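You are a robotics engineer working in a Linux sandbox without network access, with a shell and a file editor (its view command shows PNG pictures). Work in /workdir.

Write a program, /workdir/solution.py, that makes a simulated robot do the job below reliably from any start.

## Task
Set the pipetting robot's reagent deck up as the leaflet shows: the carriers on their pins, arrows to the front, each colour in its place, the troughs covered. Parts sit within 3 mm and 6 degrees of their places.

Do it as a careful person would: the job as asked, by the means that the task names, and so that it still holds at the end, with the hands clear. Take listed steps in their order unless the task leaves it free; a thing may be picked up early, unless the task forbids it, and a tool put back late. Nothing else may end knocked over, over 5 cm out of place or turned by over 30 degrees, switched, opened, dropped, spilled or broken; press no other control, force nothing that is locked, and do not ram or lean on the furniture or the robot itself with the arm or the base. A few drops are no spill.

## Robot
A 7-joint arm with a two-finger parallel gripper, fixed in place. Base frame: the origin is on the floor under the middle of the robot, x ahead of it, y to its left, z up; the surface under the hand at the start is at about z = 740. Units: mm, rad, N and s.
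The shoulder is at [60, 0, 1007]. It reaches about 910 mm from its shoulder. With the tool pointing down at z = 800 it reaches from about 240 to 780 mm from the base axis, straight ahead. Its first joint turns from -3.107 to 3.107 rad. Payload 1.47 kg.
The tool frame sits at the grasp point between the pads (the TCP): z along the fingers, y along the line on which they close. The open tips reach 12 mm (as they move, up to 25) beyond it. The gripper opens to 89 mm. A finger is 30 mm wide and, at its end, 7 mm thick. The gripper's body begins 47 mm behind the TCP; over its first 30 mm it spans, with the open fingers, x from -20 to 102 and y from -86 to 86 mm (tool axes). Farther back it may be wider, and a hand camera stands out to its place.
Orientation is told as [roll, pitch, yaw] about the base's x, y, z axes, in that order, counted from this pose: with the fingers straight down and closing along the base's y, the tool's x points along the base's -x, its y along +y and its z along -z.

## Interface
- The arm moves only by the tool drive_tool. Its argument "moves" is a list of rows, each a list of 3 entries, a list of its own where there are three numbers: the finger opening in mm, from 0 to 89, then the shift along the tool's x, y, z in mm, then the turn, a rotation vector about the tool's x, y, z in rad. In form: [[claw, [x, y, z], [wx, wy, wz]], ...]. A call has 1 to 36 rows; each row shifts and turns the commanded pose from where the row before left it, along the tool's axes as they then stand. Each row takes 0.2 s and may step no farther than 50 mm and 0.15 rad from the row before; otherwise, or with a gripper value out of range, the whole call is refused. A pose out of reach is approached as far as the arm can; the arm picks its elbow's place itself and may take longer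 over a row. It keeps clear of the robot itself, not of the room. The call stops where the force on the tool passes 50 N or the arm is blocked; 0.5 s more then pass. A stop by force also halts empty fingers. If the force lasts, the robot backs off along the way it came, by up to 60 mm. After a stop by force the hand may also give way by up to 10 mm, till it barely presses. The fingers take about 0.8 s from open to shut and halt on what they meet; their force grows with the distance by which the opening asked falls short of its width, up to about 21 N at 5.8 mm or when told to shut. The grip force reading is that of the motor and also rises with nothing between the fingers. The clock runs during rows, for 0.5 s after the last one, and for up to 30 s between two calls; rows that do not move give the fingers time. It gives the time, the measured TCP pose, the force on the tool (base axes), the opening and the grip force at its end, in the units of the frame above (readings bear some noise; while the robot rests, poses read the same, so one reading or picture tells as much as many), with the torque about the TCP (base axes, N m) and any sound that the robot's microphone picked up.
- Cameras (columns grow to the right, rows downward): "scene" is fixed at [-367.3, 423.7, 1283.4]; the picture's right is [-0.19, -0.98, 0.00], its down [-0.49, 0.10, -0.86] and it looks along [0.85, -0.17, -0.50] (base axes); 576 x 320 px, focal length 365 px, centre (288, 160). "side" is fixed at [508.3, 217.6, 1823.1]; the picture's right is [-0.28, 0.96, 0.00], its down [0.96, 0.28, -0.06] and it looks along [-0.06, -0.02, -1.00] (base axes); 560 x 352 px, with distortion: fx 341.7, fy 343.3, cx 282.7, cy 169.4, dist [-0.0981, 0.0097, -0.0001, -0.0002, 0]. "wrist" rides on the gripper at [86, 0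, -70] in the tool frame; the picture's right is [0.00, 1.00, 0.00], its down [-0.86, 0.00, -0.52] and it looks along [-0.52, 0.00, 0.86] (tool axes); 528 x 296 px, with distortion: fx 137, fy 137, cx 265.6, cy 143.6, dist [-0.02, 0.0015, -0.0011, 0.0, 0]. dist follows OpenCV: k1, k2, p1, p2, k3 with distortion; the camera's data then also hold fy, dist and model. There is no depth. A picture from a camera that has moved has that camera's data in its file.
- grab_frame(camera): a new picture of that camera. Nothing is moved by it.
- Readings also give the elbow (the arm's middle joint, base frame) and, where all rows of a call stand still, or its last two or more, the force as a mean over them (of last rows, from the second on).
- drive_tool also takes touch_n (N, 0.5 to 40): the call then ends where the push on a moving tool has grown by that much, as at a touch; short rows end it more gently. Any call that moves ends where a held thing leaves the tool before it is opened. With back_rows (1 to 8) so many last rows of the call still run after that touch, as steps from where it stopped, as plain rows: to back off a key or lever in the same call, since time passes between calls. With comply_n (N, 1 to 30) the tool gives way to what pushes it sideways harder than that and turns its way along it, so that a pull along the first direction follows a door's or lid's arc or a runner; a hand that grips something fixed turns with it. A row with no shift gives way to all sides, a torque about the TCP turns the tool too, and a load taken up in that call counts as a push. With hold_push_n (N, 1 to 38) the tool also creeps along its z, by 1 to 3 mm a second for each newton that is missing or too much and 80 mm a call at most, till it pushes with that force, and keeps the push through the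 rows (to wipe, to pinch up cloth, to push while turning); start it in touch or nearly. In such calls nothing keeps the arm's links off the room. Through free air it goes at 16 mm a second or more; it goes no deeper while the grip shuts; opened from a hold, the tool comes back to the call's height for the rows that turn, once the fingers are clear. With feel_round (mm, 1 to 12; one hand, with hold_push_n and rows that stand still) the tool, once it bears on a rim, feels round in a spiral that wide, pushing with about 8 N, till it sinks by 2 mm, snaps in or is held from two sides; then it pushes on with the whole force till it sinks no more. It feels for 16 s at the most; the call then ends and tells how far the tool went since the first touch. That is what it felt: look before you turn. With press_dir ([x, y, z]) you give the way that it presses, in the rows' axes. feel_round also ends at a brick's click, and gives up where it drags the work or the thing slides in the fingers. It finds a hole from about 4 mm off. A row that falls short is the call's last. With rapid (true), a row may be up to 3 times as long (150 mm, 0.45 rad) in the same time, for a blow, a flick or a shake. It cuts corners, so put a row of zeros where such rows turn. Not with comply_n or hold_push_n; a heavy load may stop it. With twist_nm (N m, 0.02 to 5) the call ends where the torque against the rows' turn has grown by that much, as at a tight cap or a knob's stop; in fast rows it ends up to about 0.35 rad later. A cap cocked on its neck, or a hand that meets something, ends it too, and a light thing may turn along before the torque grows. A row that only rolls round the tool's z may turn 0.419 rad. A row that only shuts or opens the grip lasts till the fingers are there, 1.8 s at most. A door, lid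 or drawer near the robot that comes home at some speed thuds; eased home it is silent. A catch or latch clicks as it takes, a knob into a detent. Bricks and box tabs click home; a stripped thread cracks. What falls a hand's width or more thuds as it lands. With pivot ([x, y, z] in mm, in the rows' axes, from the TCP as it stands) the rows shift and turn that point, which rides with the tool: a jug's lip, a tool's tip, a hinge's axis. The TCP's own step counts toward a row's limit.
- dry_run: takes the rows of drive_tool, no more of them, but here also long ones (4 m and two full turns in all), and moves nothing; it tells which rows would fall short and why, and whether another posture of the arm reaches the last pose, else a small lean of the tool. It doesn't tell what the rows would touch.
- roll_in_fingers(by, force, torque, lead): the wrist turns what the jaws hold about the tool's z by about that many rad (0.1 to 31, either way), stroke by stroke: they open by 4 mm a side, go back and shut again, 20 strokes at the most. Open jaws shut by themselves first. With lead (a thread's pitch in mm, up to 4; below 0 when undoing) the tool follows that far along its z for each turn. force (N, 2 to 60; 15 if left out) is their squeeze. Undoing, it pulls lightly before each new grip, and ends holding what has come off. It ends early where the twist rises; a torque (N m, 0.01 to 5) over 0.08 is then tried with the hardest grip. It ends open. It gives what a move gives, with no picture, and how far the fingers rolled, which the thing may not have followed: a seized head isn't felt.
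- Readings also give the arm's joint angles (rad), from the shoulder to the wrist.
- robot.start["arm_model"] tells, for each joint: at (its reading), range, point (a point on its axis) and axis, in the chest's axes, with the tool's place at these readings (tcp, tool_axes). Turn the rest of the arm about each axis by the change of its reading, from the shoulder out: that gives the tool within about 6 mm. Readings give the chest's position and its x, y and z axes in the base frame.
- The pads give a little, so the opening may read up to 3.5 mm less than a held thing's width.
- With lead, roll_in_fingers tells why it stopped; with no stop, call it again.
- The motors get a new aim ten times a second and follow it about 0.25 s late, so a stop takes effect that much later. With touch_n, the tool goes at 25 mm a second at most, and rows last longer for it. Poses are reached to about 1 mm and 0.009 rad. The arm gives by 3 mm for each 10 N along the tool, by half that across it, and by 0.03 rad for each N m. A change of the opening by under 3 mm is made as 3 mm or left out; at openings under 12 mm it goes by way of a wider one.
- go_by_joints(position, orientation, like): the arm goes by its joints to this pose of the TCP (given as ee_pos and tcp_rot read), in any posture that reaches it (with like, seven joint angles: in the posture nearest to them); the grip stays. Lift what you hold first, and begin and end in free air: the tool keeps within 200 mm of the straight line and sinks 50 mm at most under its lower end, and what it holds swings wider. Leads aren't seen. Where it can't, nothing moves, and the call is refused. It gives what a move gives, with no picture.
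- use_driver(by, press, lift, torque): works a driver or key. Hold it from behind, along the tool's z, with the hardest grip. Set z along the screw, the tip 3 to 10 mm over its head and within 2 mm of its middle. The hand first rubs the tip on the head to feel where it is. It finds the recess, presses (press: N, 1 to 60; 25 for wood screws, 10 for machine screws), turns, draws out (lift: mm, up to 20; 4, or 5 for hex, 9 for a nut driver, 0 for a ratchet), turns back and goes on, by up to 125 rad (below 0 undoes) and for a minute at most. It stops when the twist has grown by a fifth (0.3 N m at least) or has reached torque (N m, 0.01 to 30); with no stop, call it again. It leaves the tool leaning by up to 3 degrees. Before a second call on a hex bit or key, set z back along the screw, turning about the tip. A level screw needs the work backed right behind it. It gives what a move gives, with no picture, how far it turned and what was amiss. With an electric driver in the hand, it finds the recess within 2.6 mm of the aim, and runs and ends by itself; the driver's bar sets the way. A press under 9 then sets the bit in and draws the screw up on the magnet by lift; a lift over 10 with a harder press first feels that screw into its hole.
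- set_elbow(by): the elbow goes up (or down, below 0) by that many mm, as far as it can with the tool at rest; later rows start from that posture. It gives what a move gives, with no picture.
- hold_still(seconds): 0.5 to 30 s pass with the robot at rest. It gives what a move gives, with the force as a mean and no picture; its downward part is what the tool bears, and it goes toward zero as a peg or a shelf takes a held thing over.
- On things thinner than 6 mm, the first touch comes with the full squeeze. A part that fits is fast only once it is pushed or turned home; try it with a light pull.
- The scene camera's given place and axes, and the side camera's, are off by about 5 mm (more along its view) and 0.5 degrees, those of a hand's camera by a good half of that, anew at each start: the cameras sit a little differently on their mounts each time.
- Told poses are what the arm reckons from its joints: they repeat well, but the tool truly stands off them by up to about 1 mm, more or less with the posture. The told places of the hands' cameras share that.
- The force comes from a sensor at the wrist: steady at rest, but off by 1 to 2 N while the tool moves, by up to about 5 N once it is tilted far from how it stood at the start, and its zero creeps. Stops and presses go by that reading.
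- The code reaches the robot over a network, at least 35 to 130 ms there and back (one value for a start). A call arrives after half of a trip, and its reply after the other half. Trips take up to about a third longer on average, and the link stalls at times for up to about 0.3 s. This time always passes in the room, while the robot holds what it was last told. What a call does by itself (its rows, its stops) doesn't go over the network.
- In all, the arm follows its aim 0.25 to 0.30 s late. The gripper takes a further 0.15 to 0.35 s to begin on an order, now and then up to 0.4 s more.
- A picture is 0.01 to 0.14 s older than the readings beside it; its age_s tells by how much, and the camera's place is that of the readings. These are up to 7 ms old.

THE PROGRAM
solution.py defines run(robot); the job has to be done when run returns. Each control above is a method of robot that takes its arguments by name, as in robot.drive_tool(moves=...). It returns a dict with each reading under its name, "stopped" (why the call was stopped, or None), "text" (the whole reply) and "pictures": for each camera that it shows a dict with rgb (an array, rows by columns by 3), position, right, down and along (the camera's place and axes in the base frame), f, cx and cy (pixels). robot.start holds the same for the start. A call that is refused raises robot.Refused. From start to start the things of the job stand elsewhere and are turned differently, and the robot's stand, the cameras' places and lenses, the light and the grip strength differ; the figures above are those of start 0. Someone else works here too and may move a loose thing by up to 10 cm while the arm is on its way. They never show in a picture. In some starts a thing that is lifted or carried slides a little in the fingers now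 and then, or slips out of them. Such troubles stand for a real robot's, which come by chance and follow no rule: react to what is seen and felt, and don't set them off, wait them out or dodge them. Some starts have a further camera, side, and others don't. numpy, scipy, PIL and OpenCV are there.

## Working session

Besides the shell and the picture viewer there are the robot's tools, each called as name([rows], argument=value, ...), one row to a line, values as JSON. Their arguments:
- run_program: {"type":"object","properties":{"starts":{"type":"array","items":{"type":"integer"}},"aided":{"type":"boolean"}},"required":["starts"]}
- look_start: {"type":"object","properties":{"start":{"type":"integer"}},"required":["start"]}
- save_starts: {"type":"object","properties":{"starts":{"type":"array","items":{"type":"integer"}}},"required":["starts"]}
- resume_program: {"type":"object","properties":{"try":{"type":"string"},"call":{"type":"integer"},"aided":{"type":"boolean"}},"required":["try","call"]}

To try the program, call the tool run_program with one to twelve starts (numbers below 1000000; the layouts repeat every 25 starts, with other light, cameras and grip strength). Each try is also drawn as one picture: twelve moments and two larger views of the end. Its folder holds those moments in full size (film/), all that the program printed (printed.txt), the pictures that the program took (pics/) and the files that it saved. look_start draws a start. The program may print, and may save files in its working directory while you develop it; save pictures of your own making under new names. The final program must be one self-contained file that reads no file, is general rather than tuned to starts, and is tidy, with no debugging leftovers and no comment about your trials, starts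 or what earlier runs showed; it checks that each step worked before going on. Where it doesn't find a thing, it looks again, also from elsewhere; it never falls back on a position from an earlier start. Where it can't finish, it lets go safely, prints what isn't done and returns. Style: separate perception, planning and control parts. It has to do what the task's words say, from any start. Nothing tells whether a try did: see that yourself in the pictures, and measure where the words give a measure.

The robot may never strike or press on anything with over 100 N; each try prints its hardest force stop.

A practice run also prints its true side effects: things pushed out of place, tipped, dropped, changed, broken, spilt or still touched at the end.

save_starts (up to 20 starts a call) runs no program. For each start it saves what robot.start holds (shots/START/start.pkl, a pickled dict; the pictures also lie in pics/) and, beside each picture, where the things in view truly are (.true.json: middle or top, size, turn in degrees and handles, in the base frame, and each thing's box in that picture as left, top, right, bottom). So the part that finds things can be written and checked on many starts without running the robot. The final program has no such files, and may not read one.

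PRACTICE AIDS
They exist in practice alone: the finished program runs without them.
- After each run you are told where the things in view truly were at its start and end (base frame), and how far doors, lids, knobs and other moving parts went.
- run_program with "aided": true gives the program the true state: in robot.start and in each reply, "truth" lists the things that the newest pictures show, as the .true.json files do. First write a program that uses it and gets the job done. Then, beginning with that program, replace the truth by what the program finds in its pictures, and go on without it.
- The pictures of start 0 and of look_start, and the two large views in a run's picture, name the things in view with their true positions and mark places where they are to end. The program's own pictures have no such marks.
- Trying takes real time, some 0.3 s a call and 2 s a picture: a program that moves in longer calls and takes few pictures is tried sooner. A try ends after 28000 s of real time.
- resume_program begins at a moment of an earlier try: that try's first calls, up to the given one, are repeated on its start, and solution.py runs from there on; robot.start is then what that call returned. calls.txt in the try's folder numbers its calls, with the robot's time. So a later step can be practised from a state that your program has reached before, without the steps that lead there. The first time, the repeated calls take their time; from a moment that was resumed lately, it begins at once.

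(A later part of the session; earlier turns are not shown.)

```bash
cd /workdir; cat src/a_head* src/b_geom* src/c_kit* src/d_body*
```

```text
"""Set up the pipetting robot's reagent deck as its leaflet shows.

The hand camera is calibrated on the deck plate and surveys the bench.  Then each
part in turn is looked at closely, gripped, measured again in the fingers, lowered
into its place under force watch and checked.  A part that lies on its side, upside
down or at the edge of reach is first set down on a free spot and gripped anew.

Sections: geometry, the kit, the robot's body, perception, planning, control, the job.
Units are mm, rad and N.  Poses are 4 x 4 matrices in the robot's base frame.
"""
import copy
import itertools
from dataclasses import dataclass
from functools import cache, cached_property

import cv2
import numpy as np
from scipy.spatial.transform import Rotation


# ======================================================================== geometry

X, Y, Z = np.eye(3)


def pose(place=(0, 0, 0), turn=(0, 0, 0)):
    """The pose with this origin and this rotation (a vector or a matrix)."""
    turn = np.asarray(turn, float)
    out = np.eye(4)
    out[:3, :3] = turn if turn.ndim == 2 else cv2.Rodrigues(turn)[0]
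    out[:3, 3] = place
    return out


def poses(places, turns):
    """A stack of poses from rows of origins and rotation matrices."""
    out = np.tile(np.eye(4), (len(turns), 1, 1))
    out[:, :3, :3], out[:, :3, 3] = turns, places
    return out


def matrices(vectors):
    return Rotation.from_rotvec(vectors).as_matrix()


def spin(vector):
    return pose(turn=vector)


def inverse(T):
    return pose(-T[:3, :3].T @ T[:3, 3], T[:3, :3].T)


def carry(T, points):
    """Points of a frame as they lie outside it; a stack of poses gives a stack of results."""
    points = np.asarray(points, float)
    origin = T[..., :3, 3] if points.ndim == 1 or T.ndim == 2 else T[:, None, :3, 3]
    return points @ np.swapaxes(T[..., :3, :3], -1, -2) + origin


def shifted(T, by):
    return pose(by) @ T


def turn_between(A, B):
    """The rotation vector, in the base's axes, that turns pose A into pose B."""
    return Rotation.from_matrix(B[:3, :3] @ A[:3, :3].T).as_rotvec()


def blend(A, B, share):
    turn = spin(share * turn_between(A, B))[:3, :3]
    return pose(A[:3, 3] + share * (B[:3, 3] - A[:3, 3]), turn @ A[:3, :3])


def norm(vectors):
    return np.linalg.norm(vectors, axis=-1)


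def unit(vectors):
    return vectors / (norm(vectors)[..., None] + 1e-12)


def distance(A, B):
    return norm(A[:3, 3] - B[:3, 3])


def wrap(angle):
    return (angle + np.pi) % (2 * np.pi) - np.pi


def tilt(T):
    """The angle between a pose's z axis and the vertical."""
    return np.arccos(np.clip(T[2, 2], -1, 1))


def in_batches(function, stack, size):
    """Apply a function to a long stack bit by bit, which spares memory."""
    return np.concatenate([function(stack[first:first + size]) for first in range(0, max(1, len(stack)), size)])


class Solid:
    """A box, or a cylinder about its own z, with the given half sizes."""

    def __init__(self, frame, half, is_round=False):
        self.frame, self.half, self.is_round = frame, np.asarray(half, float), is_round
        self.radius = norm(self.half)

    @classmethod
    def between(cls, xs, ys, zs, is_round=False):
        spans = np.array([xs, ys, zs], float)
        return cls(pose(spans.mean(1)), abs(spans[:, 1] - spans[:, 0]) / 2, is_round)

    def moved(self, T):
        return Solid(T @ self.frame, self.half, self.is_round)

    def local(self, points):
        return (points - self.frame[:3, 3]) @ self.frame[:3, :3]

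    def gap(self, points):
        """The signed distance of points from the surface."""
        q = abs(self.local(points))
        if self.is_round:
            q = np.stack([norm(q[..., :2]), q[..., 2]], -1) - self.half[1:]
        else:
            q = q - self.half
        return norm(np.maximum(q, 0)) + np.minimum(q.max(-1), 0)

    def crossing(self, starts, ends, margin=0.0):
        """At which share of the way each line enters the solid, grown by the margin; inf if never."""
        start, half = self.local(starts), self.half + margin
        ray = self.local(ends) - start + 1e-9
        low, high = (-half - start) / ray, (half - start) / ray
        enter, leave = np.minimum(low, high).max(-1), np.maximum(low, high).min(-1)
        if self.is_round:
            a, b, c = ((u[..., :2] * v[..., :2]).sum(-1) for u, v in ((ray, ray), (ray, start), (start, start)))
            root = np.sqrt(np.maximum(b * b - a * (c - half[0] ** 2), 0))
            enter, leave = np.maximum(enter, (-b - root) / a), np.minimum(leave, (-b + root) / a)
        return np.where((enter < leave) & (leave > 0), enter, np.inf)

    def surface(self, step):
        """Points that cover the surface, about a step apart."""
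        ticks = [np.linspace(-1, 1, int(np.ceil(2 * h / step)) + 1) for h in self.half]
        grid = np.stack(np.meshgrid(*ticks), -1).reshape(-1, 3)
        grid = grid[abs(grid).max(1) == 1]
        if self.is_round:
            grid[:, :2] = unit(grid[:, :2]) * abs(grid[:, :2]).max(1, keepdims=True)
        return carry(self.frame, grid * self.half)



# ========================================================================= the kit

TABLE = 740.0                        # the bench top in the base frame
BOARD, PLATE = 8.0, 22.5             # the tops of the kit's board and deck plate above the bench
LANES, PIN = (-82, 0, 82), 76.5      # the pins stand at these x, and at y = -PIN and +PIN
CARRIER, POCKET = 20.0, 15.0         # a carrier's height and the depth of its pockets


def outline(width, length=None, corner=0.0, at=(0, 0)):
    """An anticlockwise rectangle with rounded corners; without a length, a circle."""
    if length is None:
        length, corner = width, width / 2
    angles = (np.arange(24 if corner else 4) + 0.5) * np.pi / (12 if corner else 2)
    out = np.stack([np.cos(angles), np.sin(angles)], 1)
    return at + np.sign(out) * (np.array([width, length]) / 2 - corner) + 1.004 * corner * out


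def at_height(points, z):
    return np.column_stack([points, np.broadcast_to(z, len(points))])


def between(low, high, step):
    """The middles of equal stretches, each about a step long."""
    count = max(1, round((high - low) / step))
    return low + (np.arange(count) + 0.5) * (high - low) / count


def walk(polygon, step):
    """Evenly spaced points round a polygon, and its direction at each."""
    sides = np.roll(polygon, -1, 0) - polygon
    ends = np.cumsum(norm(sides))
    way = between(0, ends[-1], min(step, ends[-1] / 6))
    side = np.searchsorted(ends, way)
    along = unit(sides[side])
    return polygon[side] + sides[side] - (ends[side] - way)[:, None] * along, along


def is_within(polygon, points):
    contour = polygon.astype(np.float32)
    return np.array([cv2.pointPolygonTest(contour, tuple(p[:2]), False) > 0 for p in points], bool)


class Shape:
    """A thing's solids, visible edges and coloured skin.  Its origin is the middle of its foot.

    An edge row holds a point, a direction and the normals of the two faces that meet there.
    Details are edges that help a close fit but are too fine to search by.
    A skin row holds a point and a normal.
    """

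    def __init__(self, step):
        self.step, self.solids, self.skin = step, [], {}
        self.edges = self.details = np.zeros((0, 4, 3))

    def add_edges(self, *columns):
        self.edges = np.vstack([self.edges, np.stack(np.broadcast_arrays(*columns), 1)])

    def add_skin(self, colour, points, normals):
        rows = np.stack(np.broadcast_arrays(points, normals), 1)
        self.skin[colour] = np.vstack([self.skin.get(colour, rows[:0]), rows])

    def blank(self, polygon, z):
        """Take the skin off a patch of a level face."""
        for colour, rows in self.skin.items():
            self.skin[colour] = rows[~(is_within(polygon, rows[:, 0]) & (rows[:, 0, 2] == z))]
        return self

    def prism(self, polygon, bottom, top, colour, rims=(-1, 1)):
        """Add an upright prism; rims names its visible ends, -1 below and 1 above."""
        (x0, y0), (x1, y1) = polygon.min(0), polygon.max(0)
        is_round = len(polygon) > 4 and np.ptp(norm(polygon - polygon.mean(0))) < 0.01
        self.solids.append(Solid.between((x0, x1), (y0, y1), (bottom, top), is_round))
        points, along = walk(polygon, self.step)
        along = at_height(along, 0)
        grid = np.array(list(itertools.product(between(x0, x1, self.step), between(y0, y1, self.step))))
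        self.blank(polygon, bottom)
        for side in rims:
            z = top if side > 0 else bottom
            self.add_edges(at_height(points, z), along, side * Z, np.cross(along, Z))
            self.add_skin(colour, at_height(grid[is_within(polygon, grid)], z), side * Z)
        walls = np.cross(at_height(unit(np.roll(polygon, -1, 0) - polygon), 0), Z)
        for z in between(bottom, top, self.step):
            self.add_edges(at_height(polygon, z), Z, walls, np.roll(walls, 1, 0))
            self.add_skin(colour, at_height(points, z), np.cross(along, Z))
        return self

    def mark(self, polygon, z, side=1, colour=None):
        """Draw an outline on an upper or lower face: a hole's rim or a printed sign."""
        points, along = walk(polygon, self.step)
        self.add_edges(at_height(points, z), at_height(along, 0), side * Z, side * Z)
        self.blank(polygon, z)
        if colour:
            self.add_skin(colour, at_height([polygon.mean(0)], z), side * Z)
        return self

    def moved(self, T):
        out = Shape(self.step)
        out.solids = [solid.moved(T) for solid in self.solids]
        out.edges = self.edges @ T[:3, :3].T
        out.edges[:, 0] += T[:3, 3]
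        for colour, rows in self.skin.items():
            out.add_skin(colour, carry(T, rows[:, 0]), rows[:, 1] @ T[:3, :3].T)
        return out

    def with_edges_along(self, direction):
        out = copy.copy(self)
        out.edges = self.edges[abs(self.edges[:, 1] @ direction) > 0.6]
        return out

    @cached_property
    def holds(self):
        """The solids by which the thing may be gripped."""
        return self.solids[:1]

    @cached_property
    def hull(self):
        return np.vstack([solid.surface(self.step) for solid in self.solids])

    @cached_property
    def corners(self):
        """Few points that still tell where the shape touches the ground."""
        return np.vstack([solid.surface(max(12, self.size.max() / 8)) for solid in self.solids])

    @cached_property
    def size(self):
        return np.ptp(self.hull, axis=0)

    @cached_property
    def middle(self):
        return self.hull.min(0) + self.size / 2


def carrier_shape(width, colour, ink, pockets):
    shape = Shape(6).prism(outline(width, 174, 4), 0, CARRIER, colour)
    for y, bore in ((-PIN, 6.7), (PIN, 9.7)):
        shape.mark(outline(bore, at=(0, y)), CARRIER).mark(outline(bore, at=(0, y)), 0, -1)
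    for x in (-11, 11):
        shape.mark(np.array([(x - 4.5, -75.3), (x, -84), (x + 4.5, -75.3)]), CARRIER, colour=ink)
    for pocket in pockets:
        shape.mark(pocket, CARRIER)
    return shape


def trough_shape(colour):
    return Shape(5).prism(outline(28, 58), 0, 40, colour).mark(outline(22, 52), 40)


def lid_shape():
    shape = Shape(4).prism(outline(21, 51), 0, 7.5, "orange", rims=(-1,))
    shape.prism(outline(28, 58), 7.5, 10, "orange").prism(outline(12, 26), 10, 23, "orange", rims=(1,))
    shape.holds = shape.solids[1:]
    return shape


def vial_shape(colour):
    shape = Shape(4).prism(outline(14), 0, 2, colour, rims=())
    shape.prism(outline(16), 2, 25, colour, rims=(-1,)).prism(outline(16.2), 25, 35, "white")
    shape.prism(outline(16), 35, 47, colour, rims=()).prism(outline(17.6), 47, 59, colour, rims=(1,))
    shape.holds = [Solid.between((-8.8, 8.8), (-8.8, 8.8), (2, 59), True)]
    return shape


def rack_shape():
    """A block with a field of tips on it; the mouths of the outer ones show well."""
    shape, mouths = Shape(5).prism(outline(44, 58), 0, 35, "purple").blank(outline(36, 54), 35), Shape(5)
    for spot in itertools.product((-13.5, 13.5), np.linspace(-22.5, 22.5, 6)):
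        mouths.mark(outline(4.7, at=spot), 46)
    shape.solids.append(Solid.between((-17, 17), (-26, 26), (35, 46)))
    shape.details = mouths.edges
    return shape


def cup_shape():
    return Shape(5).prism(outline(38), 0, 54, "grey").mark(outline(33.2), 54)


def deck_shape(with_board):
    """The deck plate with its pins and the storage rack beside it; y runs toward the back."""
    shape = Shape(12)
    if with_board:
        shape.prism(outline(820, 270, at=(0, -15)), 0, BOARD, "board", rims=(1,))
    shape.prism(outline(250, 200), BOARD, PLATE - 0.5, "plate", rims=(1,))
    shape.prism(outline(170, 34, 4, at=(249, -110)), BOARD, 24, "white", rims=(1,))
    for x in (181.5, 226.5, 271.5, 316.5):
        shape.mark(outline(17, at=(x, -110)), 24)
    shape.solids += [Solid.between((x - 4, x + 4), (y - 4, y + 4), (BOARD, 35), True)
                     for x in LANES for y in (-PIN, PIN)]
    return shape


def leaflet_shape():
    """A sheet that leans back on a strut; the origin is the middle of its lower edge."""
    shape = Shape(10).prism(outline(420, 297, at=(0, 148.5)), -2, 0, "white", rims=(1,))
    shape = shape.moved(pose((0, 0, 2), X * np.radians(62)))
    shape.solids += [Solid.between((-210, 210), (0, 193), (0, 3))]
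    return shape


UPRIGHT, UPSIDE_DOWN = np.eye(4), spin(Y * np.pi)
ON_SIDE, ON_END = [spin(Y * np.pi / 2), spin(-Y * np.pi / 2)], [spin(X * np.pi / 2), spin(-X * np.pi / 2)]


@dataclass(eq=False)
class Part:
    """A loose part, and its place: on the deck or on the part that bears it."""
    name: str
    shape: Shape
    colour: str
    seat: tuple                     # where its foot belongs, in the frame of what bears it
    bearer: "Part" = None
    symmetry: int = 2               # how many turns about its z axis look alike; 0 if round
    pose: np.ndarray = None         # where it was last seen or put
    is_seated: bool = False

    @property
    def can_be_seated(self):
        return self.bearer is None or self.bearer.is_seated

    @property
    def middle(self):
        return carry(self.pose, self.shape.middle)

    @property
    def stances(self):
        """The ways in which it can lie on a level top."""
        if self.symmetry == 0:
            return [UPRIGHT, UPSIDE_DOWN, ON_END[0]]
        return [UPRIGHT, UPSIDE_DOWN] + ON_SIDE[::self.symmetry] + ON_END[::self.symmetry]

    @property
    def solids(self):
        return [solid.moved(self.pose) for solid in self.shape.solids]


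def leaflet_steps():
    """The parts in the order of the leaflet's steps, each with its place."""
    floor = CARRIER - POCKET
    troughs = {"white": -35, "brown": 35}
    vials = {"red": -54, "yellow": -18, "green": 18, "blue": 54}
    rack_y, cup_y = -34, 40
    kinds = [("trough carrier", 40, "black", "white", [outline(29.3, 59.3, at=(0, y)) for y in troughs.values()]),
             ("vial carrier", 34, "white", "ink", [outline(17, at=(0, y)) for y in vials.values()]),
             ("tip carrier", 56, "teal", "white", [outline(45.3, 59.3, at=(0, rack_y)), outline(39, at=(0, cup_y))])]
    carriers = [Part(name, carrier_shape(width, colour, ink, pockets), colour, (x, 0, PLATE), None, 1)
                for x, (name, width, colour, ink, pockets) in zip(LANES, kinds)]
    troughs = [Part(f"{colour} trough", trough_shape(colour), colour, (0, y, floor), carriers[0])
               for colour, y in troughs.items()]
    lids = [Part(f"lid of the {trough.name}", lid_shape(), "orange", (0, 0, 32.5), trough) for trough in troughs]
    vials = [Part(f"{colour} vial", vial_shape(colour), colour, (0, y, floor), carriers[1], 0)
             for colour, y in vials.items()]
    return carriers + troughs + lids + vials + [
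        Part("used tip cup", cup_shape(), "grey", (0, cup_y, floor), carriers[2], 0),
        Part("tip rack", rack_shape(), "purple", (0, rack_y, floor), carriers[2])]

# ================================================================ the robot's body

FULL_OPENING = 89.0
FINGERS_DOWN = np.diag([-1.0, 1.0, -1.0])


def tip_reach(opening):
    """How far the fingertips stand out beyond the TCP; they swing on 55 mm links."""
    return np.sqrt(55.0 ** 2 - (opening / 2 - 9) ** 2) - 30


def finger_solids(opening):
    face, tip = opening / 2, tip_reach(opening)
    links = [(15.5, 0, 7.5, tip - 7, tip), (15.5, 0, 14.3, tip - 38, tip - 7),
             (15.5, 2, 23, tip - 52, tip - 38), (11, 0, 42, -95, tip - 50)]
    return [Solid.between((-x, x), (side * (face + y0), side * (face + y1)), (z0, z1))
            for side in (-1, 1) for x, y0, y1, z0, z1 in links]


HAND_SOLIDS = [Solid.between((-22, 22), (-53, 53), (-77, -45)),
               Solid.between((-60, 38), (-53, 53), (-150, -77)),
               Solid.between((-46, 46), (-46, 46), (-380, -150), True)]
CAMERA_SOLIDS = [Solid.between((72, 120), (-16, 16), (-106, -58)),
                 Solid.between((38, 80), (-8, 8), (-132, -80))]


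def tool_pose(place, heading, lean=0.0):
    """Fingers down with the camera toward the heading, then leant about the closing line.

    A lean above zero brings the fingertips toward the camera's side.
    """
    return pose(place, (spin(Z * (heading + np.pi)) @ pose(turn=FINGERS_DOWN) @ spin(Y * lean))[:3, :3])


class Kinematics:
    """The arm in its plain posture: elbow up, in the plane of shoulder and wrist."""

    FREE, SPARE = [0, 1, 3, 4, 5, 6], np.array([0.1] * 6 + [0.2])

    def __init__(self, start):
        model = start["arm_model"]
        chest = pose(start["chest position"], np.transpose(start["chest axes"]))
        self.at, self.limits = np.array(model["at"]), np.array(model["range"])
        self.points = carry(chest, model["point"])
        self.axes = unit(np.array(model["axis"]) @ chest[:3, :3].T)
        self.tool = chest @ pose(model["tcp"], np.transpose(model["tool_axes"]))
        self.shoulder = self.points[0]

    def forward(self, joints):
        """Tool poses, and the joints' points and axes, for rows of joint angles."""
        T = np.tile(np.eye(4), (len(joints), 1, 1))
        points, axes = [], []
        for point, axis, angle in zip(self.points, self.axes, (joints - self.at).T):
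            points.append(T[:, :3, :3] @ point + T[:, :3, 3])
            axes.append(T[:, :3, :3] @ axis)
            link = np.tile(np.eye(4), (len(joints), 1, 1))
            link[:, :3, :3] = Rotation.from_rotvec(angle[:, None] * axis).as_matrix()
            link[:, :3, 3] = point - link[:, :3, :3] @ point
            T = T @ link
        return T @ self.tool, np.stack(points, 1), np.stack(axes, 1)

    def solve(self, goals):
        """Joint angles for tool poses, and whether each is reached with room to spare."""
        goals = np.asarray(goals)
        wrist = goals[:, :3, 3] - 250 * goals[:, :3, 2] - self.shoulder
        bearing = np.arctan2(wrist[:, 1], wrist[:, 0])
        closing = np.arctan2(-goals[:, 0, 1], goals[:, 1, 1])
        joints = np.tile([0, 0.1, 0, 2.0, 0, 1.1, 0], (len(goals), 1))
        joints[:, 0], joints[:, 6] = bearing, wrap(bearing - closing - np.pi)
        for _ in range(25):
            T, points, axes = self.forward(joints)
            turn = Rotation.from_matrix(goals[:, :3, :3] @ T[:, :3, :3].transpose(0, 2, 1))
            miss = np.hstack([(goals - T)[:, :3, 3] / 300, turn.as_rotvec()])
            if abs(miss).max() < 1e-3:
                break
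            slope = np.dstack([np.cross(axes, T[:, None, :3, 3] - points) / 300, axes])[:, self.FREE]
            step = np.linalg.solve(slope @ slope.transpose(0, 2, 1) + 2e-3 * np.eye(6),
                                   slope @ miss[..., None])[..., 0]
            joints[:, self.FREE] += step / np.maximum(1, abs(step).max(1, keepdims=True) / 0.5)
        joints[:, 6] = wrap(joints[:, 6])
        inside = (joints > self.limits[:, 0] + self.SPARE) & (joints < self.limits[:, 1] - self.SPARE)
        bent = joints[:, 3] > 0.65
        return joints, (abs(miss).max(1) < 5e-3) & inside.all(1) & bent
```

```bash
cd /workdir; cat src/e_perception*
```

```text
# ====================================================================== perception

# Red less green and blue less green as shares of the sum, how far they spread, and the range
# of the brightness's logarithm, all with the deck plate as white.
COLOURS = {
    "black": (0, 0.01, 0.04, -3, -0.7), "ink": (0, -0.01, 0.06, -3, -0.15),
    "grey": (0, 0.005, 0.035, -1.3, -0.1), "plate": (0, 0, 0.06, -0.3, 0.35),
    "white": (0.012, -0.015, 0.035, -0.5, 2), "board": (-0.055, 0.075, 0.05, -1, -0.1),
    "teal": (-0.19, 0.01, 0.07, -1.6, 0.1), "orange": (0.26, -0.135, 0.065, -1, 1),
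    "brown": (0.14, -0.08, 0.055, -2, -0.45), "red": (0.32, -0.005, 0.08, -1.5, 1),
    "yellow": (0.08, -0.26, 0.085, -1.4, 1), "green": (-0.24, -0.15, 0.095, -1.7, 1),
    "blue": (-0.1, 0.22, 0.06, -1.6, 1), "purple": (0.075, 0.2, 0.065, -1.4, 1)}
SATURATION = (0.75, 1.35)       # how much paler or deeper a colour may look in gloss and shade
ENOUGH = np.array([0.42, 0.27, 12])     # the least colour match, edge match and number of edges
LENIENT = 0.6                   # the share of that which does where a part is expected
NUDGE = 130.0                   # how far from its last place a part is looked for at first


class View:
    """A picture of the hand camera, freed of distortion, with the maps drawn from it."""

    def __init__(self, picture, tool, opening):
        self.f, self.centre = picture["f"], np.array([picture["cx"], picture["cy"]]) - 0.5
        square = np.array([[self.f, 0, self.centre[0]], [0, self.f, self.centre[1]], [0, 0, 1]])
        lens = square.copy()
        lens[1, 1] = picture.get("fy", self.f)
        self.size = np.array(picture["rgb"].shape[1::-1])
        grid = cv2.initUndistortRectifyMap(lens, np.array(picture.get("dist", [0.0] * 5)), None, square,
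                                           tuple(self.size), cv2.CV_32FC1)
        self.rgb = cv2.remap(picture["rgb"].astype(np.float32), *grid, cv2.INTER_CUBIC,
                             borderMode=cv2.BORDER_REPLICATE)
        axes = Rotation.from_matrix(np.transpose([picture["right"], picture["down"], picture["along"]]))
        self.told = pose(picture["position"], axes.as_matrix())
        self.tool, self.opening = tool, opening
        self.hand = [solid.moved(tool) for solid in finger_solids(opening) + HAND_SOLIDS[:1]]
        self.correct(np.eye(4), np.full(3, np.percentile(self.rgb, 85)))

    def correct(self, mount, white):
        """Take on the camera's true place on its mount and its white balance."""
        self.frame, self.white, self.maps = self.told @ mount, white, {}
        self.eye, self.inward = self.frame[:3, 3], inverse(self.frame)
        return self

    def pixels(self, points):
        """Project points given in the camera's frame; tell which fall into the picture."""
        depth = points[..., 2:]
        uv = self.f * points[..., :2] / np.maximum(depth, 1) + self.centre
        return uv, (depth[..., 0] > 10) & ((uv > 3) & (uv < self.size - 4)).all(-1)

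    def sees(self, points, solids=()):
        """Which points are in the picture and hidden neither by the hand nor by the solids."""
        seen = self.pixels(carry(self.inward, points))[1]
        for group, margin in ((self.hand, 0.5), (solids, -0.4)):
            for solid in group:
                seen[seen] = solid.crossing(self.eye, points[seen], margin) >= 1
        return seen

    @cached_property
    def is_open(self):
        """The pixels that the hand does not cover."""
        mask = np.ones(self.size[::-1], np.uint8)
        for solid in self.hand:
            uv = self.pixels(carry(inverse(self.told), solid.surface(100)))[0]
            cv2.fillConvexPoly(mask, cv2.convexHull(uv.round().astype(np.int32)), 0)
        return cv2.erode(mask, np.ones((5, 5))) > 0

    def rays(self, uv):
        return at_height((uv - self.centre) / self.f, 1) @ self.frame[:3, :3].T

    def evidence(self, colour, blur):
        """How well each pixel fits a colour; for None, its edge strength along the doubled angle.

        The maps of the edges and of the last two colours are kept.
        """
        maps = self.maps[colour] = self.maps.pop(colour, {})
        for stale in [name for name in self.maps if name][:-2]:
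            del self.maps[stale]
        if blur not in maps:
            spread = cv2.GaussianBlur(self._colour_map(*COLOURS[colour]) if colour else self._edge_map(), (0, 0), blur)
            if colour is None:
                spread *= (0.4 + blur) / np.maximum(1, (0.4 + blur) * cv2.magnitude(*cv2.split(spread)))[..., None]
            maps[blur] = spread.astype(np.float16)
        return maps[blur]

    def _colour_map(self, red, blue, spread, darkest, brightest):
        r, g, b = cv2.split(np.maximum(cv2.GaussianBlur(self.rgb, (0, 0), 0.7), 0) / self.white.astype(np.float32))
        total = r + g + b + 0.15
        r, b, light = (r - g) / total, (b - g) / total, np.log(total / 3)
        depth = np.clip((r * red + b * blue) / (red ** 2 + blue ** 2 + 1e-9), *SATURATION)
        off = ((r - depth * red) ** 2 + (b - depth * blue) ** 2) / spread ** 2
        off += ((light - np.clip(light, darkest, brightest)) / 0.15) ** 2
        return 1 / (1 + off ** 2)

    def _edge_map(self):
        smooth = cv2.GaussianBlur(self.rgb, (0, 0), 0.9)
        across, down = (cv2.Sobel(smooth, -1, *order) / 4 for order in ((1, 0), (0, 1)))
        xx, yy, xy = ((a * b).sum(-1) for a, b in ((across, across), (down, down), (across, down)))
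        scale = cv2.dilate(xx + yy, np.ones((3, 3))) + self.faint(smooth.mean(-1)) ** 2
        return (np.dstack([xx - yy, 2 * xy]) / scale[..., None]).astype(np.float32)

    def faint(self, brightness):
        """The contrast at which an edge counts by half."""
        return 0.06 * brightness + 0.03 * self.white.mean()

    def sample(self, uv):
        uv = uv.astype(np.float32)
        return cv2.remap(self.rgb, uv[..., 0], uv[..., 1], cv2.INTER_LINEAR, borderMode=cv2.BORDER_REPLICATE)


def facing(points, normals, eyes):
    """The cosine between each face's normal and the way to each eye."""
    squares = (eyes ** 2).sum(-1)[..., None] - 2 * eyes @ points.T + (points ** 2).sum(1)
    return (eyes @ normals.T - (points * normals).sum(1)) / np.sqrt(squares + 1)


def showing(edges, eyes):
    """Which edges show from each eye: marks and creases on faces toward it, smooth edges in outline."""
    first, second = (facing(edges[:, 0], edges[:, i], eyes) for i in (2, 3))
    bend = (edges[:, 2] * edges[:, 3]).sum(1)
    return np.where((bend > 0.7) & (bend < 0.999), first * second < 0,
                    np.maximum(first, second) > np.where(bend > 0.7, 0.4, 0.15))


def trace(shape, T, view, reach, solids):
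    """Look across a shape's edges for the picture's edges, up to reach pixels away.

    Gives the edge points and their gradients (pixels a mm) in the camera's frame,
    how far off the picture's edge lies from each, and how distinct that is (0 to 1).
    """
    edges = np.vstack([shape.edges, shape.details])
    edges = edges[showing(edges, carry(inverse(T), view.eye))]
    edges = edges[view.sees(carry(T, edges[:, 0]), [s.moved(T) for s in shape.solids] + solids)]
    points, along = carry(view.inward @ T, edges[:, 0]), edges[:, 1] @ (view.inward @ T)[:3, :3].T
    if not len(points):
        return points, points, np.zeros(0), np.zeros(0)
    plane = np.cross(points, along)
    plane /= norm(plane[:, :2])[:, None] + 1e-9
    normal, steps = plane[:, None, :2], np.arange(-reach - 1, reach + 1.01, 0.25)
    line = view.pixels(points)[0][:, None] + steps[:, None] * normal
    profile = np.mean([view.sample(line + k * normal[..., ::-1] * [1, -1]) for k in (-1, 0, 1)], axis=0)
    rise, steps = norm(profile[:, 6:] - profile[:, :-6]), steps[4:-4]
    before, here, after = rise[:, :-2], rise[:, 1:-1], rise[:, 2:]
    peaks = here * ((here >= before) & (here > after))
    best = np.arange(len(points)), np.argmax(peaks * np.exp(-0.6 * (steps / reach) ** 2), 1)
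    bend = np.minimum(before - 2 * here + after, -1e-6)
    offset = steps[best[1]] + np.clip(0.125 * ((before - after) / bend)[best], -0.25, 0.25)
    faint = view.faint(profile.mean((1, 2)))
    return points, plane * view.f / points[:, 2:], offset, peaks[best] ** 2 / (peaks[best] ** 2 + faint ** 2)


def fit(shape, start, views, slack, solids=(), reaches=(4, 3, 2, 1.5), axes=np.eye(3), mount=None):
    """Move a shape's pose until its edges lie on those of the pictures.

    slack tells how far the pose is expected to be off, along and about the given axes.
    Given a mount, the camera's place on it is fitted too, and comes back with the pose.
    """
    slack = np.r_[slack, np.repeat([3, 0.006], 3) * (mount is not None)] + 1e-6
    T, middle, change = start, carry(start, shape.middle), np.zeros(12)
    for reach in reaches:
        rows, offsets, weights = [], [], []
        for view in views:
            points, slope, offset, weight = trace(shape, T, view, reach, list(solids))
            lever, outward = (carry(view.frame, points) - middle) @ axes, slope @ view.inward[:3, :3] @ axes
            rows.append(np.hstack([outward, np.cross(lever, outward), -slope, -np.cross(points, slope)]))
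            offsets.append(offset)
            weights.append(weight)
        rows, offsets, weights = np.vstack(rows), np.concatenate(offsets), np.concatenate(weights)
        step = np.zeros(12)
        for scale in reach * np.array([1, 0.5, 0.3, 0.3]):
            pull = rows.T * (weights / (1 + ((offsets - rows @ step) / scale) ** 2))
            step = np.linalg.solve(pull @ rows + np.diag(slack ** -2), pull @ offsets - change / slack ** 2)
        change += step
        T = pose(middle + axes @ change[:3], axes @ change[3:6]) @ shifted(start, -middle)
        if mount is not None:
            for view in views:
                view.correct(mount @ pose(change[6:9], change[9:]), view.white)
    return T if mount is None else (T, mount @ pose(change[6:9], change[9:]))


def matches(shape, guesses, views, blur, thin=1, solids=None):
    """How well each of many poses fits the pictures: in colour and in edges, both 0 to 1,
    and how many edges it shows.  Lengthwise and crosswise edges must both be there.
    """
    edges = shape.edges[np.random.default_rng(0).permutation(len(shape.edges))[::thin]]
    lengthwise = abs(edges[:, 1, shape.size.argmax()]) > 0.99
    kinds = [rows for rows in (edges[lengthwise], edges[~lengthwise]) if len(rows)]
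    layers = [(1 + i, None, rows) for i, rows in enumerate(kinds)]
    layers += [(0, colour, rows[::thin * (1 + len(rows) // 150)]) for colour, rows in shape.skin.items()]
    sums, counts, shown = np.zeros((3, 1 + len(kinds), len(guesses)))
    for view in views:
        frames = view.inward @ guesses
        eyes = -np.einsum("nji,nj->ni", frames[:, :3, :3], frames[:, :3, 3])
        weight = np.minimum(1, 200 / norm(eyes - shape.middle)) ** 3
        for group, colour, rows in layers:
            guess, row = np.nonzero(facing(rows[:, 0], rows[:, 1], eyes) > 0.25 if colour else showing(rows, eyes))
            points = carry(frames, rows[:, 0])[guess, row]
            uv, seen = view.pixels(points)
            column, line = np.rint(uv * seen[:, None]).astype(int).T
            seen &= view.is_open[line, column] if solids is None else view.sees(carry(view.frame, points), solids)
            value = view.evidence(colour, blur)[line, column].astype(float)
            if not colour:
                along = np.einsum("nij,nj->ni", frames[guess, :3, :3], rows[row, 1])
                x, y = unit(along[:, :2] - points[:, :2] * (along[:, 2:] / points[:, 2:])).T
                value = value[:, 0] * (y * y - x * x) - value[:, 1] * 2 * x * y
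            sums[group] += weight * np.bincount(guess, value * seen, len(guesses))
            number = np.bincount(guess, seen, len(guesses))
            counts[group] += weight * number
            shown[group] = np.maximum(shown[group], number)
    means = sums / (counts + 3 / thin)
    edge = 1 / (1 / np.maximum(means[1:] + 0.1, 0.01)).mean(0) - 0.1
    return means[0], edge, shown[1:].sum(0)


def rate(shape, guesses, views, blur, thin=1, solids=None):
    """One figure to rank poses by: of two equal fits, the one that explains more edges wins."""
    colour, edge, shown = matches(shape, guesses, views, blur, thin, solids)
    return colour * (edge + 0.05) * np.sqrt(shown)


def settle(shape, guesses, ground):
    """Lower or lift poses until the shape rests on the ground."""
    def lifts(batch):
        corners = carry(batch, shape.corners)
        return (ground(corners) - corners[..., 2]).max(1)

    guesses[:, 2, 3] += in_batches(lifts, guesses, 1000)
    return guesses


def propose(shape, colour, stances, views, ground, region, count, rng):
    """Poses that lay a level edge of the shape along an edge, near its colour, in a picture."""
    rays, weights = [], []
    for view in views:
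        edge = view.evidence(None, 1).astype(np.float32)
        strength = norm(edge)
        is_ridge = (strength > 0.4) & (strength > 0.85 * cv2.dilate(strength, np.ones((3, 3))))
        weight = (is_ridge & view.is_open) * view.evidence(colour, 2)
        line, column = np.nonzero(weight > 0.05)
        angle = np.arctan2(edge[line, column, 1], edge[line, column, 0]) / 2
        uv = np.stack([column, line], 1)
        ray, beside = view.rays(uv), view.rays(uv + np.stack([-np.sin(angle), np.cos(angle)], 1))
        way = (TABLE + 25 - view.eye[2]) / np.minimum(ray[:, 2], -1e-3)
        keep = region(view.eye + way[:, None] * ray)
        rays.append(np.stack(np.broadcast_arrays(view.eye, ray, np.cross(ray, beside)), 1)[keep])
        weights.append((weight[line, column] / np.maximum(way, 200))[keep])
    rays, weights = np.vstack(rays), np.concatenate(weights).astype(float)
    if not len(rays):
        return np.zeros((0, 4, 4))
    guesses = []
    for stance in stances:
        lying = shape.moved(stance)
        level = lying.edges[(abs(lying.edges[:, 1, 2]) < 0.01) & (lying.edges[:, 2:, 2].max(1) > 0.4)]
        share = count // 2 if stance is stances[0] else count // (2 * len(stances) - 2)
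        eye, ray, plane = rays[rng.choice(len(rays), share, p=weights / weights.sum())].transpose(1, 0, 2)
        point, along = level[rng.integers(len(level), size=share), :2].transpose(1, 0, 2)
        yaw = np.arctan2(plane[:, 0], -plane[:, 1]) - np.arctan2(along[:, 1], along[:, 0])
        turns = matrices(np.outer(yaw + np.pi * rng.integers(2, size=share), Z))
        origin = eye + ray * (TABLE + 25 - eye[:, 2:]) / ray[:, 2:]
        for _ in range(2):
            height = ground(origin) + point[:, 2] - lying.hull[:, 2].min()
            origin = eye + ray * ((height - eye[:, 2]) / ray[:, 2])[:, None] - np.einsum("nij,nj->ni", turns, point)
        guesses.append(poses(origin, turns) @ stance)
    guesses = np.vstack(guesses)
    return settle(shape, guesses[region(carry(guesses, shape.middle))], ground)


def leaders(spots, scores, count):
    """Pick the best, but with a handicap for each better one that lies near."""
    best = np.argsort(-scores)[:600]
    rivals = np.tril(norm(spots[best, None] - spots[best]) < 30, -1).sum(1)
    return best[np.argsort(-scores[best] / (1 + rivals / count) ** 2)[:count]]


def search(shape, colour, stances, views, ground, region, count, rng):
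    """The few poses within a region that match the pictures best, by breeding good guesses."""
    guesses = propose(shape, colour, stances, views, ground, region, count, rng)
    if not len(guesses):
        return []
    lever, stretch = shape.size.max() / 2, np.clip(shape.size / 60, 0.7, 3)
    scores = in_batches(lambda batch: rate(shape, batch, views, 2.5, 3), guesses, 2000)
    for keep, scatter, blur, thin in ((80, 6, 2.5, 3), (40, 4, 2.5, 3), (24, 3, 1.5, 2), (12, 2, 1, 2), (8, 1.2, 1, 1)):
        guesses = guesses[leaders(carry(guesses, shape.middle), scores, keep)]
        brood = np.repeat(guesses, 24, 0)
        noise = rng.normal(size=(len(brood), 6)) * scatter * (np.arange(len(brood)) % 24 > 0)[:, None]
        noise[:, 3:5] *= 2 * (len(stances) > 1) * (rng.random((len(brood), 1)) < 0.3)
        middles = carry(brood, shape.middle) + np.einsum("nij,nj->ni", brood[:, :3, :3], noise[:, :3] * stretch)
        brood = poses(middles, matrices(noise[:, 3:] / lever) @ brood[:, :3, :3]) @ pose(-shape.middle)
        brood = settle(shape, brood, ground)
        scores = rate(shape, brood, views, blur, thin).reshape(-1, 24)
        guesses, scores = brood[scores.argmax(1) + 24 * np.arange(len(scores))], scores.max(1)
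    return list(guesses[np.argsort(-scores)])


class Relief:
    """A map of heights over the bench in 1 mm cells, laid along the deck's axes."""

    CORNER, CELLS = np.array([-750, -450]), np.array([1500, 1000])

    def __init__(self, deck, heights=None):
        self.deck = deck
        self.heights = np.full(self.CELLS, deck[2, 3], np.float32) if heights is None else heights

    def cells(self, points):
        spots = (points[..., :2] - self.deck[:2, 3]) @ self.deck[:2, :2] - self.CORNER
        return np.clip(np.rint(spots).astype(int), 0, self.CELLS - 1)

    def __call__(self, points):
        cells = self.cells(points)
        return self.heights[cells[..., 0], cells[..., 1]]

    def plus(self, solids):
        heights = self.heights.copy()
        for solid in solids:
            cells = self.cells(Solid(solid.frame, solid.half).surface(1e4))
            (x0, y0), (x1, y1) = cells.min(0), cells.max(0) + 1
            floor = carry(self.deck, at_height(np.mgrid[x0:x1, y0:y1].reshape(2, -1).T + self.CORNER, 0))
            top = floor[:, 2] + 500 * (1 - solid.crossing(floor + 500 * Z, floor))
            heights[x0:x1, y0:y1] = np.maximum(heights[x0:x1, y0:y1], top.reshape(x1 - x0, -1))
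        return Relief(self.deck, heights)

    def widened(self, by):
        """The map with everything on it grown sideways, or shrunk if by is below zero."""
        disc = cv2.getStructuringElement(cv2.MORPH_ELLIPSE, (2 * abs(by) + 1,) * 2)
        return Relief(self.deck, (cv2.dilate if by > 0 else cv2.erode)(self.heights, disc))


def level(part, T):
    """The nearest pose in which the part lies flat, and the angle that it is off that."""
    ups = [stance[2, :3] for stance in [UPRIGHT, UPSIDE_DOWN] + ON_SIDE + ON_END]
    if part.symmetry == 0:
        ups[2:] = [unit(T[2, :3] * [1, 1, 0])]
    up = T[:3, :3] @ max(ups, key=lambda up: up @ T[2, :3])
    middle, angle = carry(T, part.shape.middle), np.arccos(min(1, up[2]))
    return pose(middle, unit(np.cross(up, Z)) * angle) @ shifted(T, -middle), angle


def judge(shape, T, views, solids):
    """How well one pose fits the pictures in colour and in edges, and how many edges it shows."""
    return np.ravel(matches(shape, T[None], views, 0.7, 1, [solid.moved(T) for solid in shape.solids] + solids))


def shows(shape, T, views, solids, strictness=1.0):
    """Whether the pictures bear out that the shape has this pose."""
    evidence = judge(shape, T, views, solids)
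    note('shows', evidence)
    return (evidence > strictness * ENOUGH).all()


def refine(part, T, views, solids, ground, reaches=(4, 3, 2, 1.5)):
    """Fit a part's pose.  It is taken to lie level unless it clearly tilts, as on an edge it may."""
    shape, can_yaw = part.shape, part.symmetry > 0 or abs(T[2, 2]) < 0.5
    free = fit(shape, T, views, [5, 5, 5, 0.15, 0.15, 0.15 * bool(part.symmetry)], solids, reaches, T[:3, :3])
    flat, angle = level(part, free)
    slack = [5, 5, 5, 0, 0, 0.1 * can_yaw]
    if angle * shape.size.max() < 3.5:
        return fit(shape, flat, views, slack, solids, (1.5, 1.5))
    flat = fit(shape, settle(shape, flat[None], ground)[0], views, slack, solids, reaches)
    doubt = 1.05 if np.ptp(ground(carry(free, shape.corners))) > 2 else 1.3
    as_flat, as_free = (judge(shape, T, views, solids)[:2].prod() for T in (flat, free))
    return flat if doubt * as_flat > as_free else free


class Bench:
    """What is known of the bench: the deck, the leaflet, the parts and the camera's errors."""

    def __init__(self):
        self.parts, self.rng = leaflet_steps(), np.random.default_rng(0)
        self.board, self.plate, self.sheet = deck_shape(True), deck_shape(False), leaflet_shape()
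        self.deck = self.leaflet = self.white = self.floor = self.wide_floors = None
        self.mount = np.eye(4)

    def view(self, picture, tool, opening):
        view = View(picture, tool, opening)
        return view if self.white is None else view.correct(self.mount, self.white)

    def loose_solids(self, without=None):
        solids = [] if self.leaflet is None else [solid.moved(self.leaflet) for solid in self.sheet.solids]
        return solids + [solid for part in self.parts if part is not without and part.pose is not None
                         for solid in part.solids]

    def solids(self, without=None):
        return [solid.moved(self.deck) for solid in self.board.solids] + self.loose_solids(without)

    def ground(self, part):
        """What the part could rest on."""
        return self.floor.plus(self.loose_solids(part)).widened(-2)

    def floor_within(self, margin):
        """The highest point of the bench and the deck within the margin of each spot."""
        if margin not in self.wide_floors:
            self.wide_floors[margin] = self.floor.widened(margin)
        return self.wide_floors[margin]

    def _lay_deck(self, deck):
        self.deck, self.wide_floors = deck, {}
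        self.floor = Relief(deck).plus([solid.moved(deck) for solid in self.board.solids])

    def goal(self, part):
        return (self.deck if part.bearer is None else part.bearer.pose) @ pose(part.seat)

    def is_home(self, part, T):
        """Whether a part with this pose sits in its place."""
        off = inverse(self.goal(part)) @ T
        turn = abs(wrap(np.arctan2(off[1, 0], off[0, 0]) * part.symmetry)) / max(1, part.symmetry)
        note('miss', part, off)
        return norm(off[:2, 3]) < 4 and abs(off[2, 3]) < 2.3 and max(tilt(off), turn) < min(0.09, 5 / part.shape.size.max())

    def _find_standing(self, shape, colour, views, table, region):
        """The pose of a large thing that stands upright on the bench, or None."""
        found = search(shape, colour, [UPRIGHT], views, lambda p: np.full(p.shape[:-1], table), region, 4000, self.rng)
        if not found:
            return None
        found = np.array([fit(shape, T, views, [20, 20, 0, 0, 0, 0.1], reaches=(6, 4, 3, 2)) for T in found[:4]])
        colour, edge, shown = matches(shape, found, views, 1)
        best = np.argmax(colour * edge)
        note('standing', colour, edge, shown)
        return found[best] if colour[best] > 0.35 and edge[best] > 0.3 and shown[best] > 40 else None

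    def find_deck(self, views):
        deck = self._find_standing(self.board, "plate", views, TABLE, lambda p: norm(p[..., :2]) < 900)
        if deck is not None:
            self._lay_deck(deck)
        return deck is not None

    def find_leaflet(self, views):
        behind = lambda points: carry(inverse(self.deck), points)[..., 1] > 120
        self.leaflet = self._find_standing(self.sheet, "white", views, self.deck[2, 3], behind)
        return self.leaflet is not None

    def calibrate(self, views):
        """Fit the camera's mount and white balance to views of the deck plate from several sides."""
        deck, self.mount = fit(self.plate, self.deck, views, [10, 10, 1, 0.005, 0.005, 0.03],
                               reaches=(8, 6, 4, 3, 2, 1.5, 1.5), mount=np.eye(4))
        self._lay_deck(pose(deck[:3, 3], Z * np.arctan2(deck[1, 0], deck[0, 0])))
        skin = self.plate.skin["plate"]
        points = carry(self.deck, skin[skin[:, 1, 2] > 0.9, 0])
        samples = [view.sample(view.pixels(carry(view.inward, points))[0][None])[0, view.sees(points)] for view in views]
        self.white = np.median(np.vstack(samples), axis=0)
        for view in views:
            view.correct(self.mount, self.white)
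        return shows(self.plate, self.deck, views, [])

    def _best_fit(self, part, views, near, radius, effort):
        def region(points):
            x, y, _ = np.moveaxis(carry(inverse(self.deck), points), -1, 0)
            inside = (abs(x) < 580) & (y > -230) & (y < 400)
            return inside if near is None else inside & (norm((points - near)[..., :2]) < radius)

        def worth(T):
            colour, edge, shown = judge(part.shape, T, views, solids)
            return colour * (edge + 0.05) * np.sqrt(shown) * (0.8 if level(part, T)[1] > 0.01 else 1)

        solids, ground = self.solids(part), self.ground(part)
        found = search(part.shape, part.colour, part.stances, views, ground, region, 3000 * effort, self.rng)[:3]
        found += [] if part.pose is None else [part.pose]
        best = max((refine(part, T, views, solids, ground) for T in found), key=worth, default=None)
        if best is not None and part.symmetry == 1:
            best = max(best, refine(part, best @ spin(Z * np.pi), views, solids, ground), key=worth)
        if near is not None and part.can_be_seated and region(self.goal(part)[:3, 3]):
            home = fit(part.shape, self.goal(part), views, [0.6, 0.6, 0.1, 0, 0, 0.01], solids, (2.5, 1.5))
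            note('home', part, home, best, worth)
            best = home if best is None or worth(home) > 0.85 * worth(best) else best
        note('find', part, best, views)
        return best

    def find(self, part, views, near=None, radius=NUDGE, effort=1):
        """Search for a part near a point, or all over the bench, and note its pose if it is found."""
        best = self._best_fit(part, views, near, radius, effort)
        if best is None or not shows(part.shape, best, views, self.solids(part)):
            return False
        part.pose = best
        return True

    def is_there(self, part, views):
        """Whether the pictures show a part where it was last seen; in doubt, rival poses are sought."""
        def is_near(T, within):
            return T is not None and norm(carry(T, part.shape.middle) - part.middle) < within

        solids = self.solids(part)
        seen = fit(part.shape, part.pose, views, [4, 4, 0.5, 0.01, 0.01, 0.03 * bool(part.symmetry)], solids, (3, 2, 1.5))
        note('confirm', part, seen, views)
        if shows(part.shape, seen, views, solids, 1.15):
            return is_near(seen, 4.5)
        best = self._best_fit(part, views, part.middle, NUDGE, 1)
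        return is_near(best, 9) and shows(part.shape, best, views, solids, LENIENT)

    def is_in_sight(self, part, view):
        points = carry(part.pose, part.shape.corners)
        return norm(points.mean(0) - view.eye) < 300 and view.sees(points, self.solids(part)).mean() > 0.7

    def in_hand(self, part, expected, view):
        """The pose of a held part, which can only have sunk or swung between the pads; None if unseen.

        The edges that run from pad to pad tell most, since shade blurs those beside the pads.
        """
        def merits(guesses, blur):
            colour, edge, _ = matches(crossbars, guesses, [view], blur, 1, pads)
            return colour * (edge + 0.1)

        shape, tool = part.shape, view.tool
        crossbars = shape.with_edges_along(tool[:3, 1] @ expected[:3, :3])
        pads = [solid.moved(tool) for solid in finger_solids(view.opening - 3)]
        drops, swings = np.array(list(itertools.product(np.arange(-6, 24, 1.5), np.arange(-12, 13) * 0.05))).T
        pivot, down = tool @ pose((0, 0, tip_reach(view.opening) - 10)), unit(-tool[2, :3] * [1, 0, 1])
        guesses = pivot @ poses(np.outer(drops, down), matrices(np.outer(swings, Y))) @ inverse(pivot) @ expected
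        odds = np.where(swings == 0, 1, 0.8 - 0.3 * abs(swings)) * (1 - 0.005 * abs(drops))
        scores = odds * merits(guesses, 1.2)
        best = [np.argmax(scores * (swings == 0)), *np.argsort(-scores)[:5]]
        slacks = [[0.25 + 2 * swing, 0.3, 1, 0.002, 0.018 if swing else 0.003, 0.002] for swing in abs(swings[best])]
        fitted = [fit(shape, T, [view], slack, pads, (2.5, 1.5, 1.5), tool[:3, :3]) for T, slack in zip(guesses[best], slacks)]
        scores = merits(np.array(fitted), 0.7)
        T = fitted[np.argmax(scores * odds[best])]
        note('in hand', part, T, [view], expected, 10 * scores)
        return T if shows(crossbars, T, [view], pads, LENIENT) else None

    def seat_as_seen(self, part, view, held):
        """A part's place as it shows in a picture from just above it."""
        shape, T = (self.plate, self.deck) if part.bearer is None else (part.bearer.shape, part.bearer.pose)
        solids = [s.moved(held) for s in part.shape.solids] + self.loose_solids(part.bearer)
        return fit(shape, T, [view], [0.6, 0.6, 0, 0, 0, 0.5 / shape.size.max()], solids, (2, 1.5, 1.5)) @ pose(part.seat)
```

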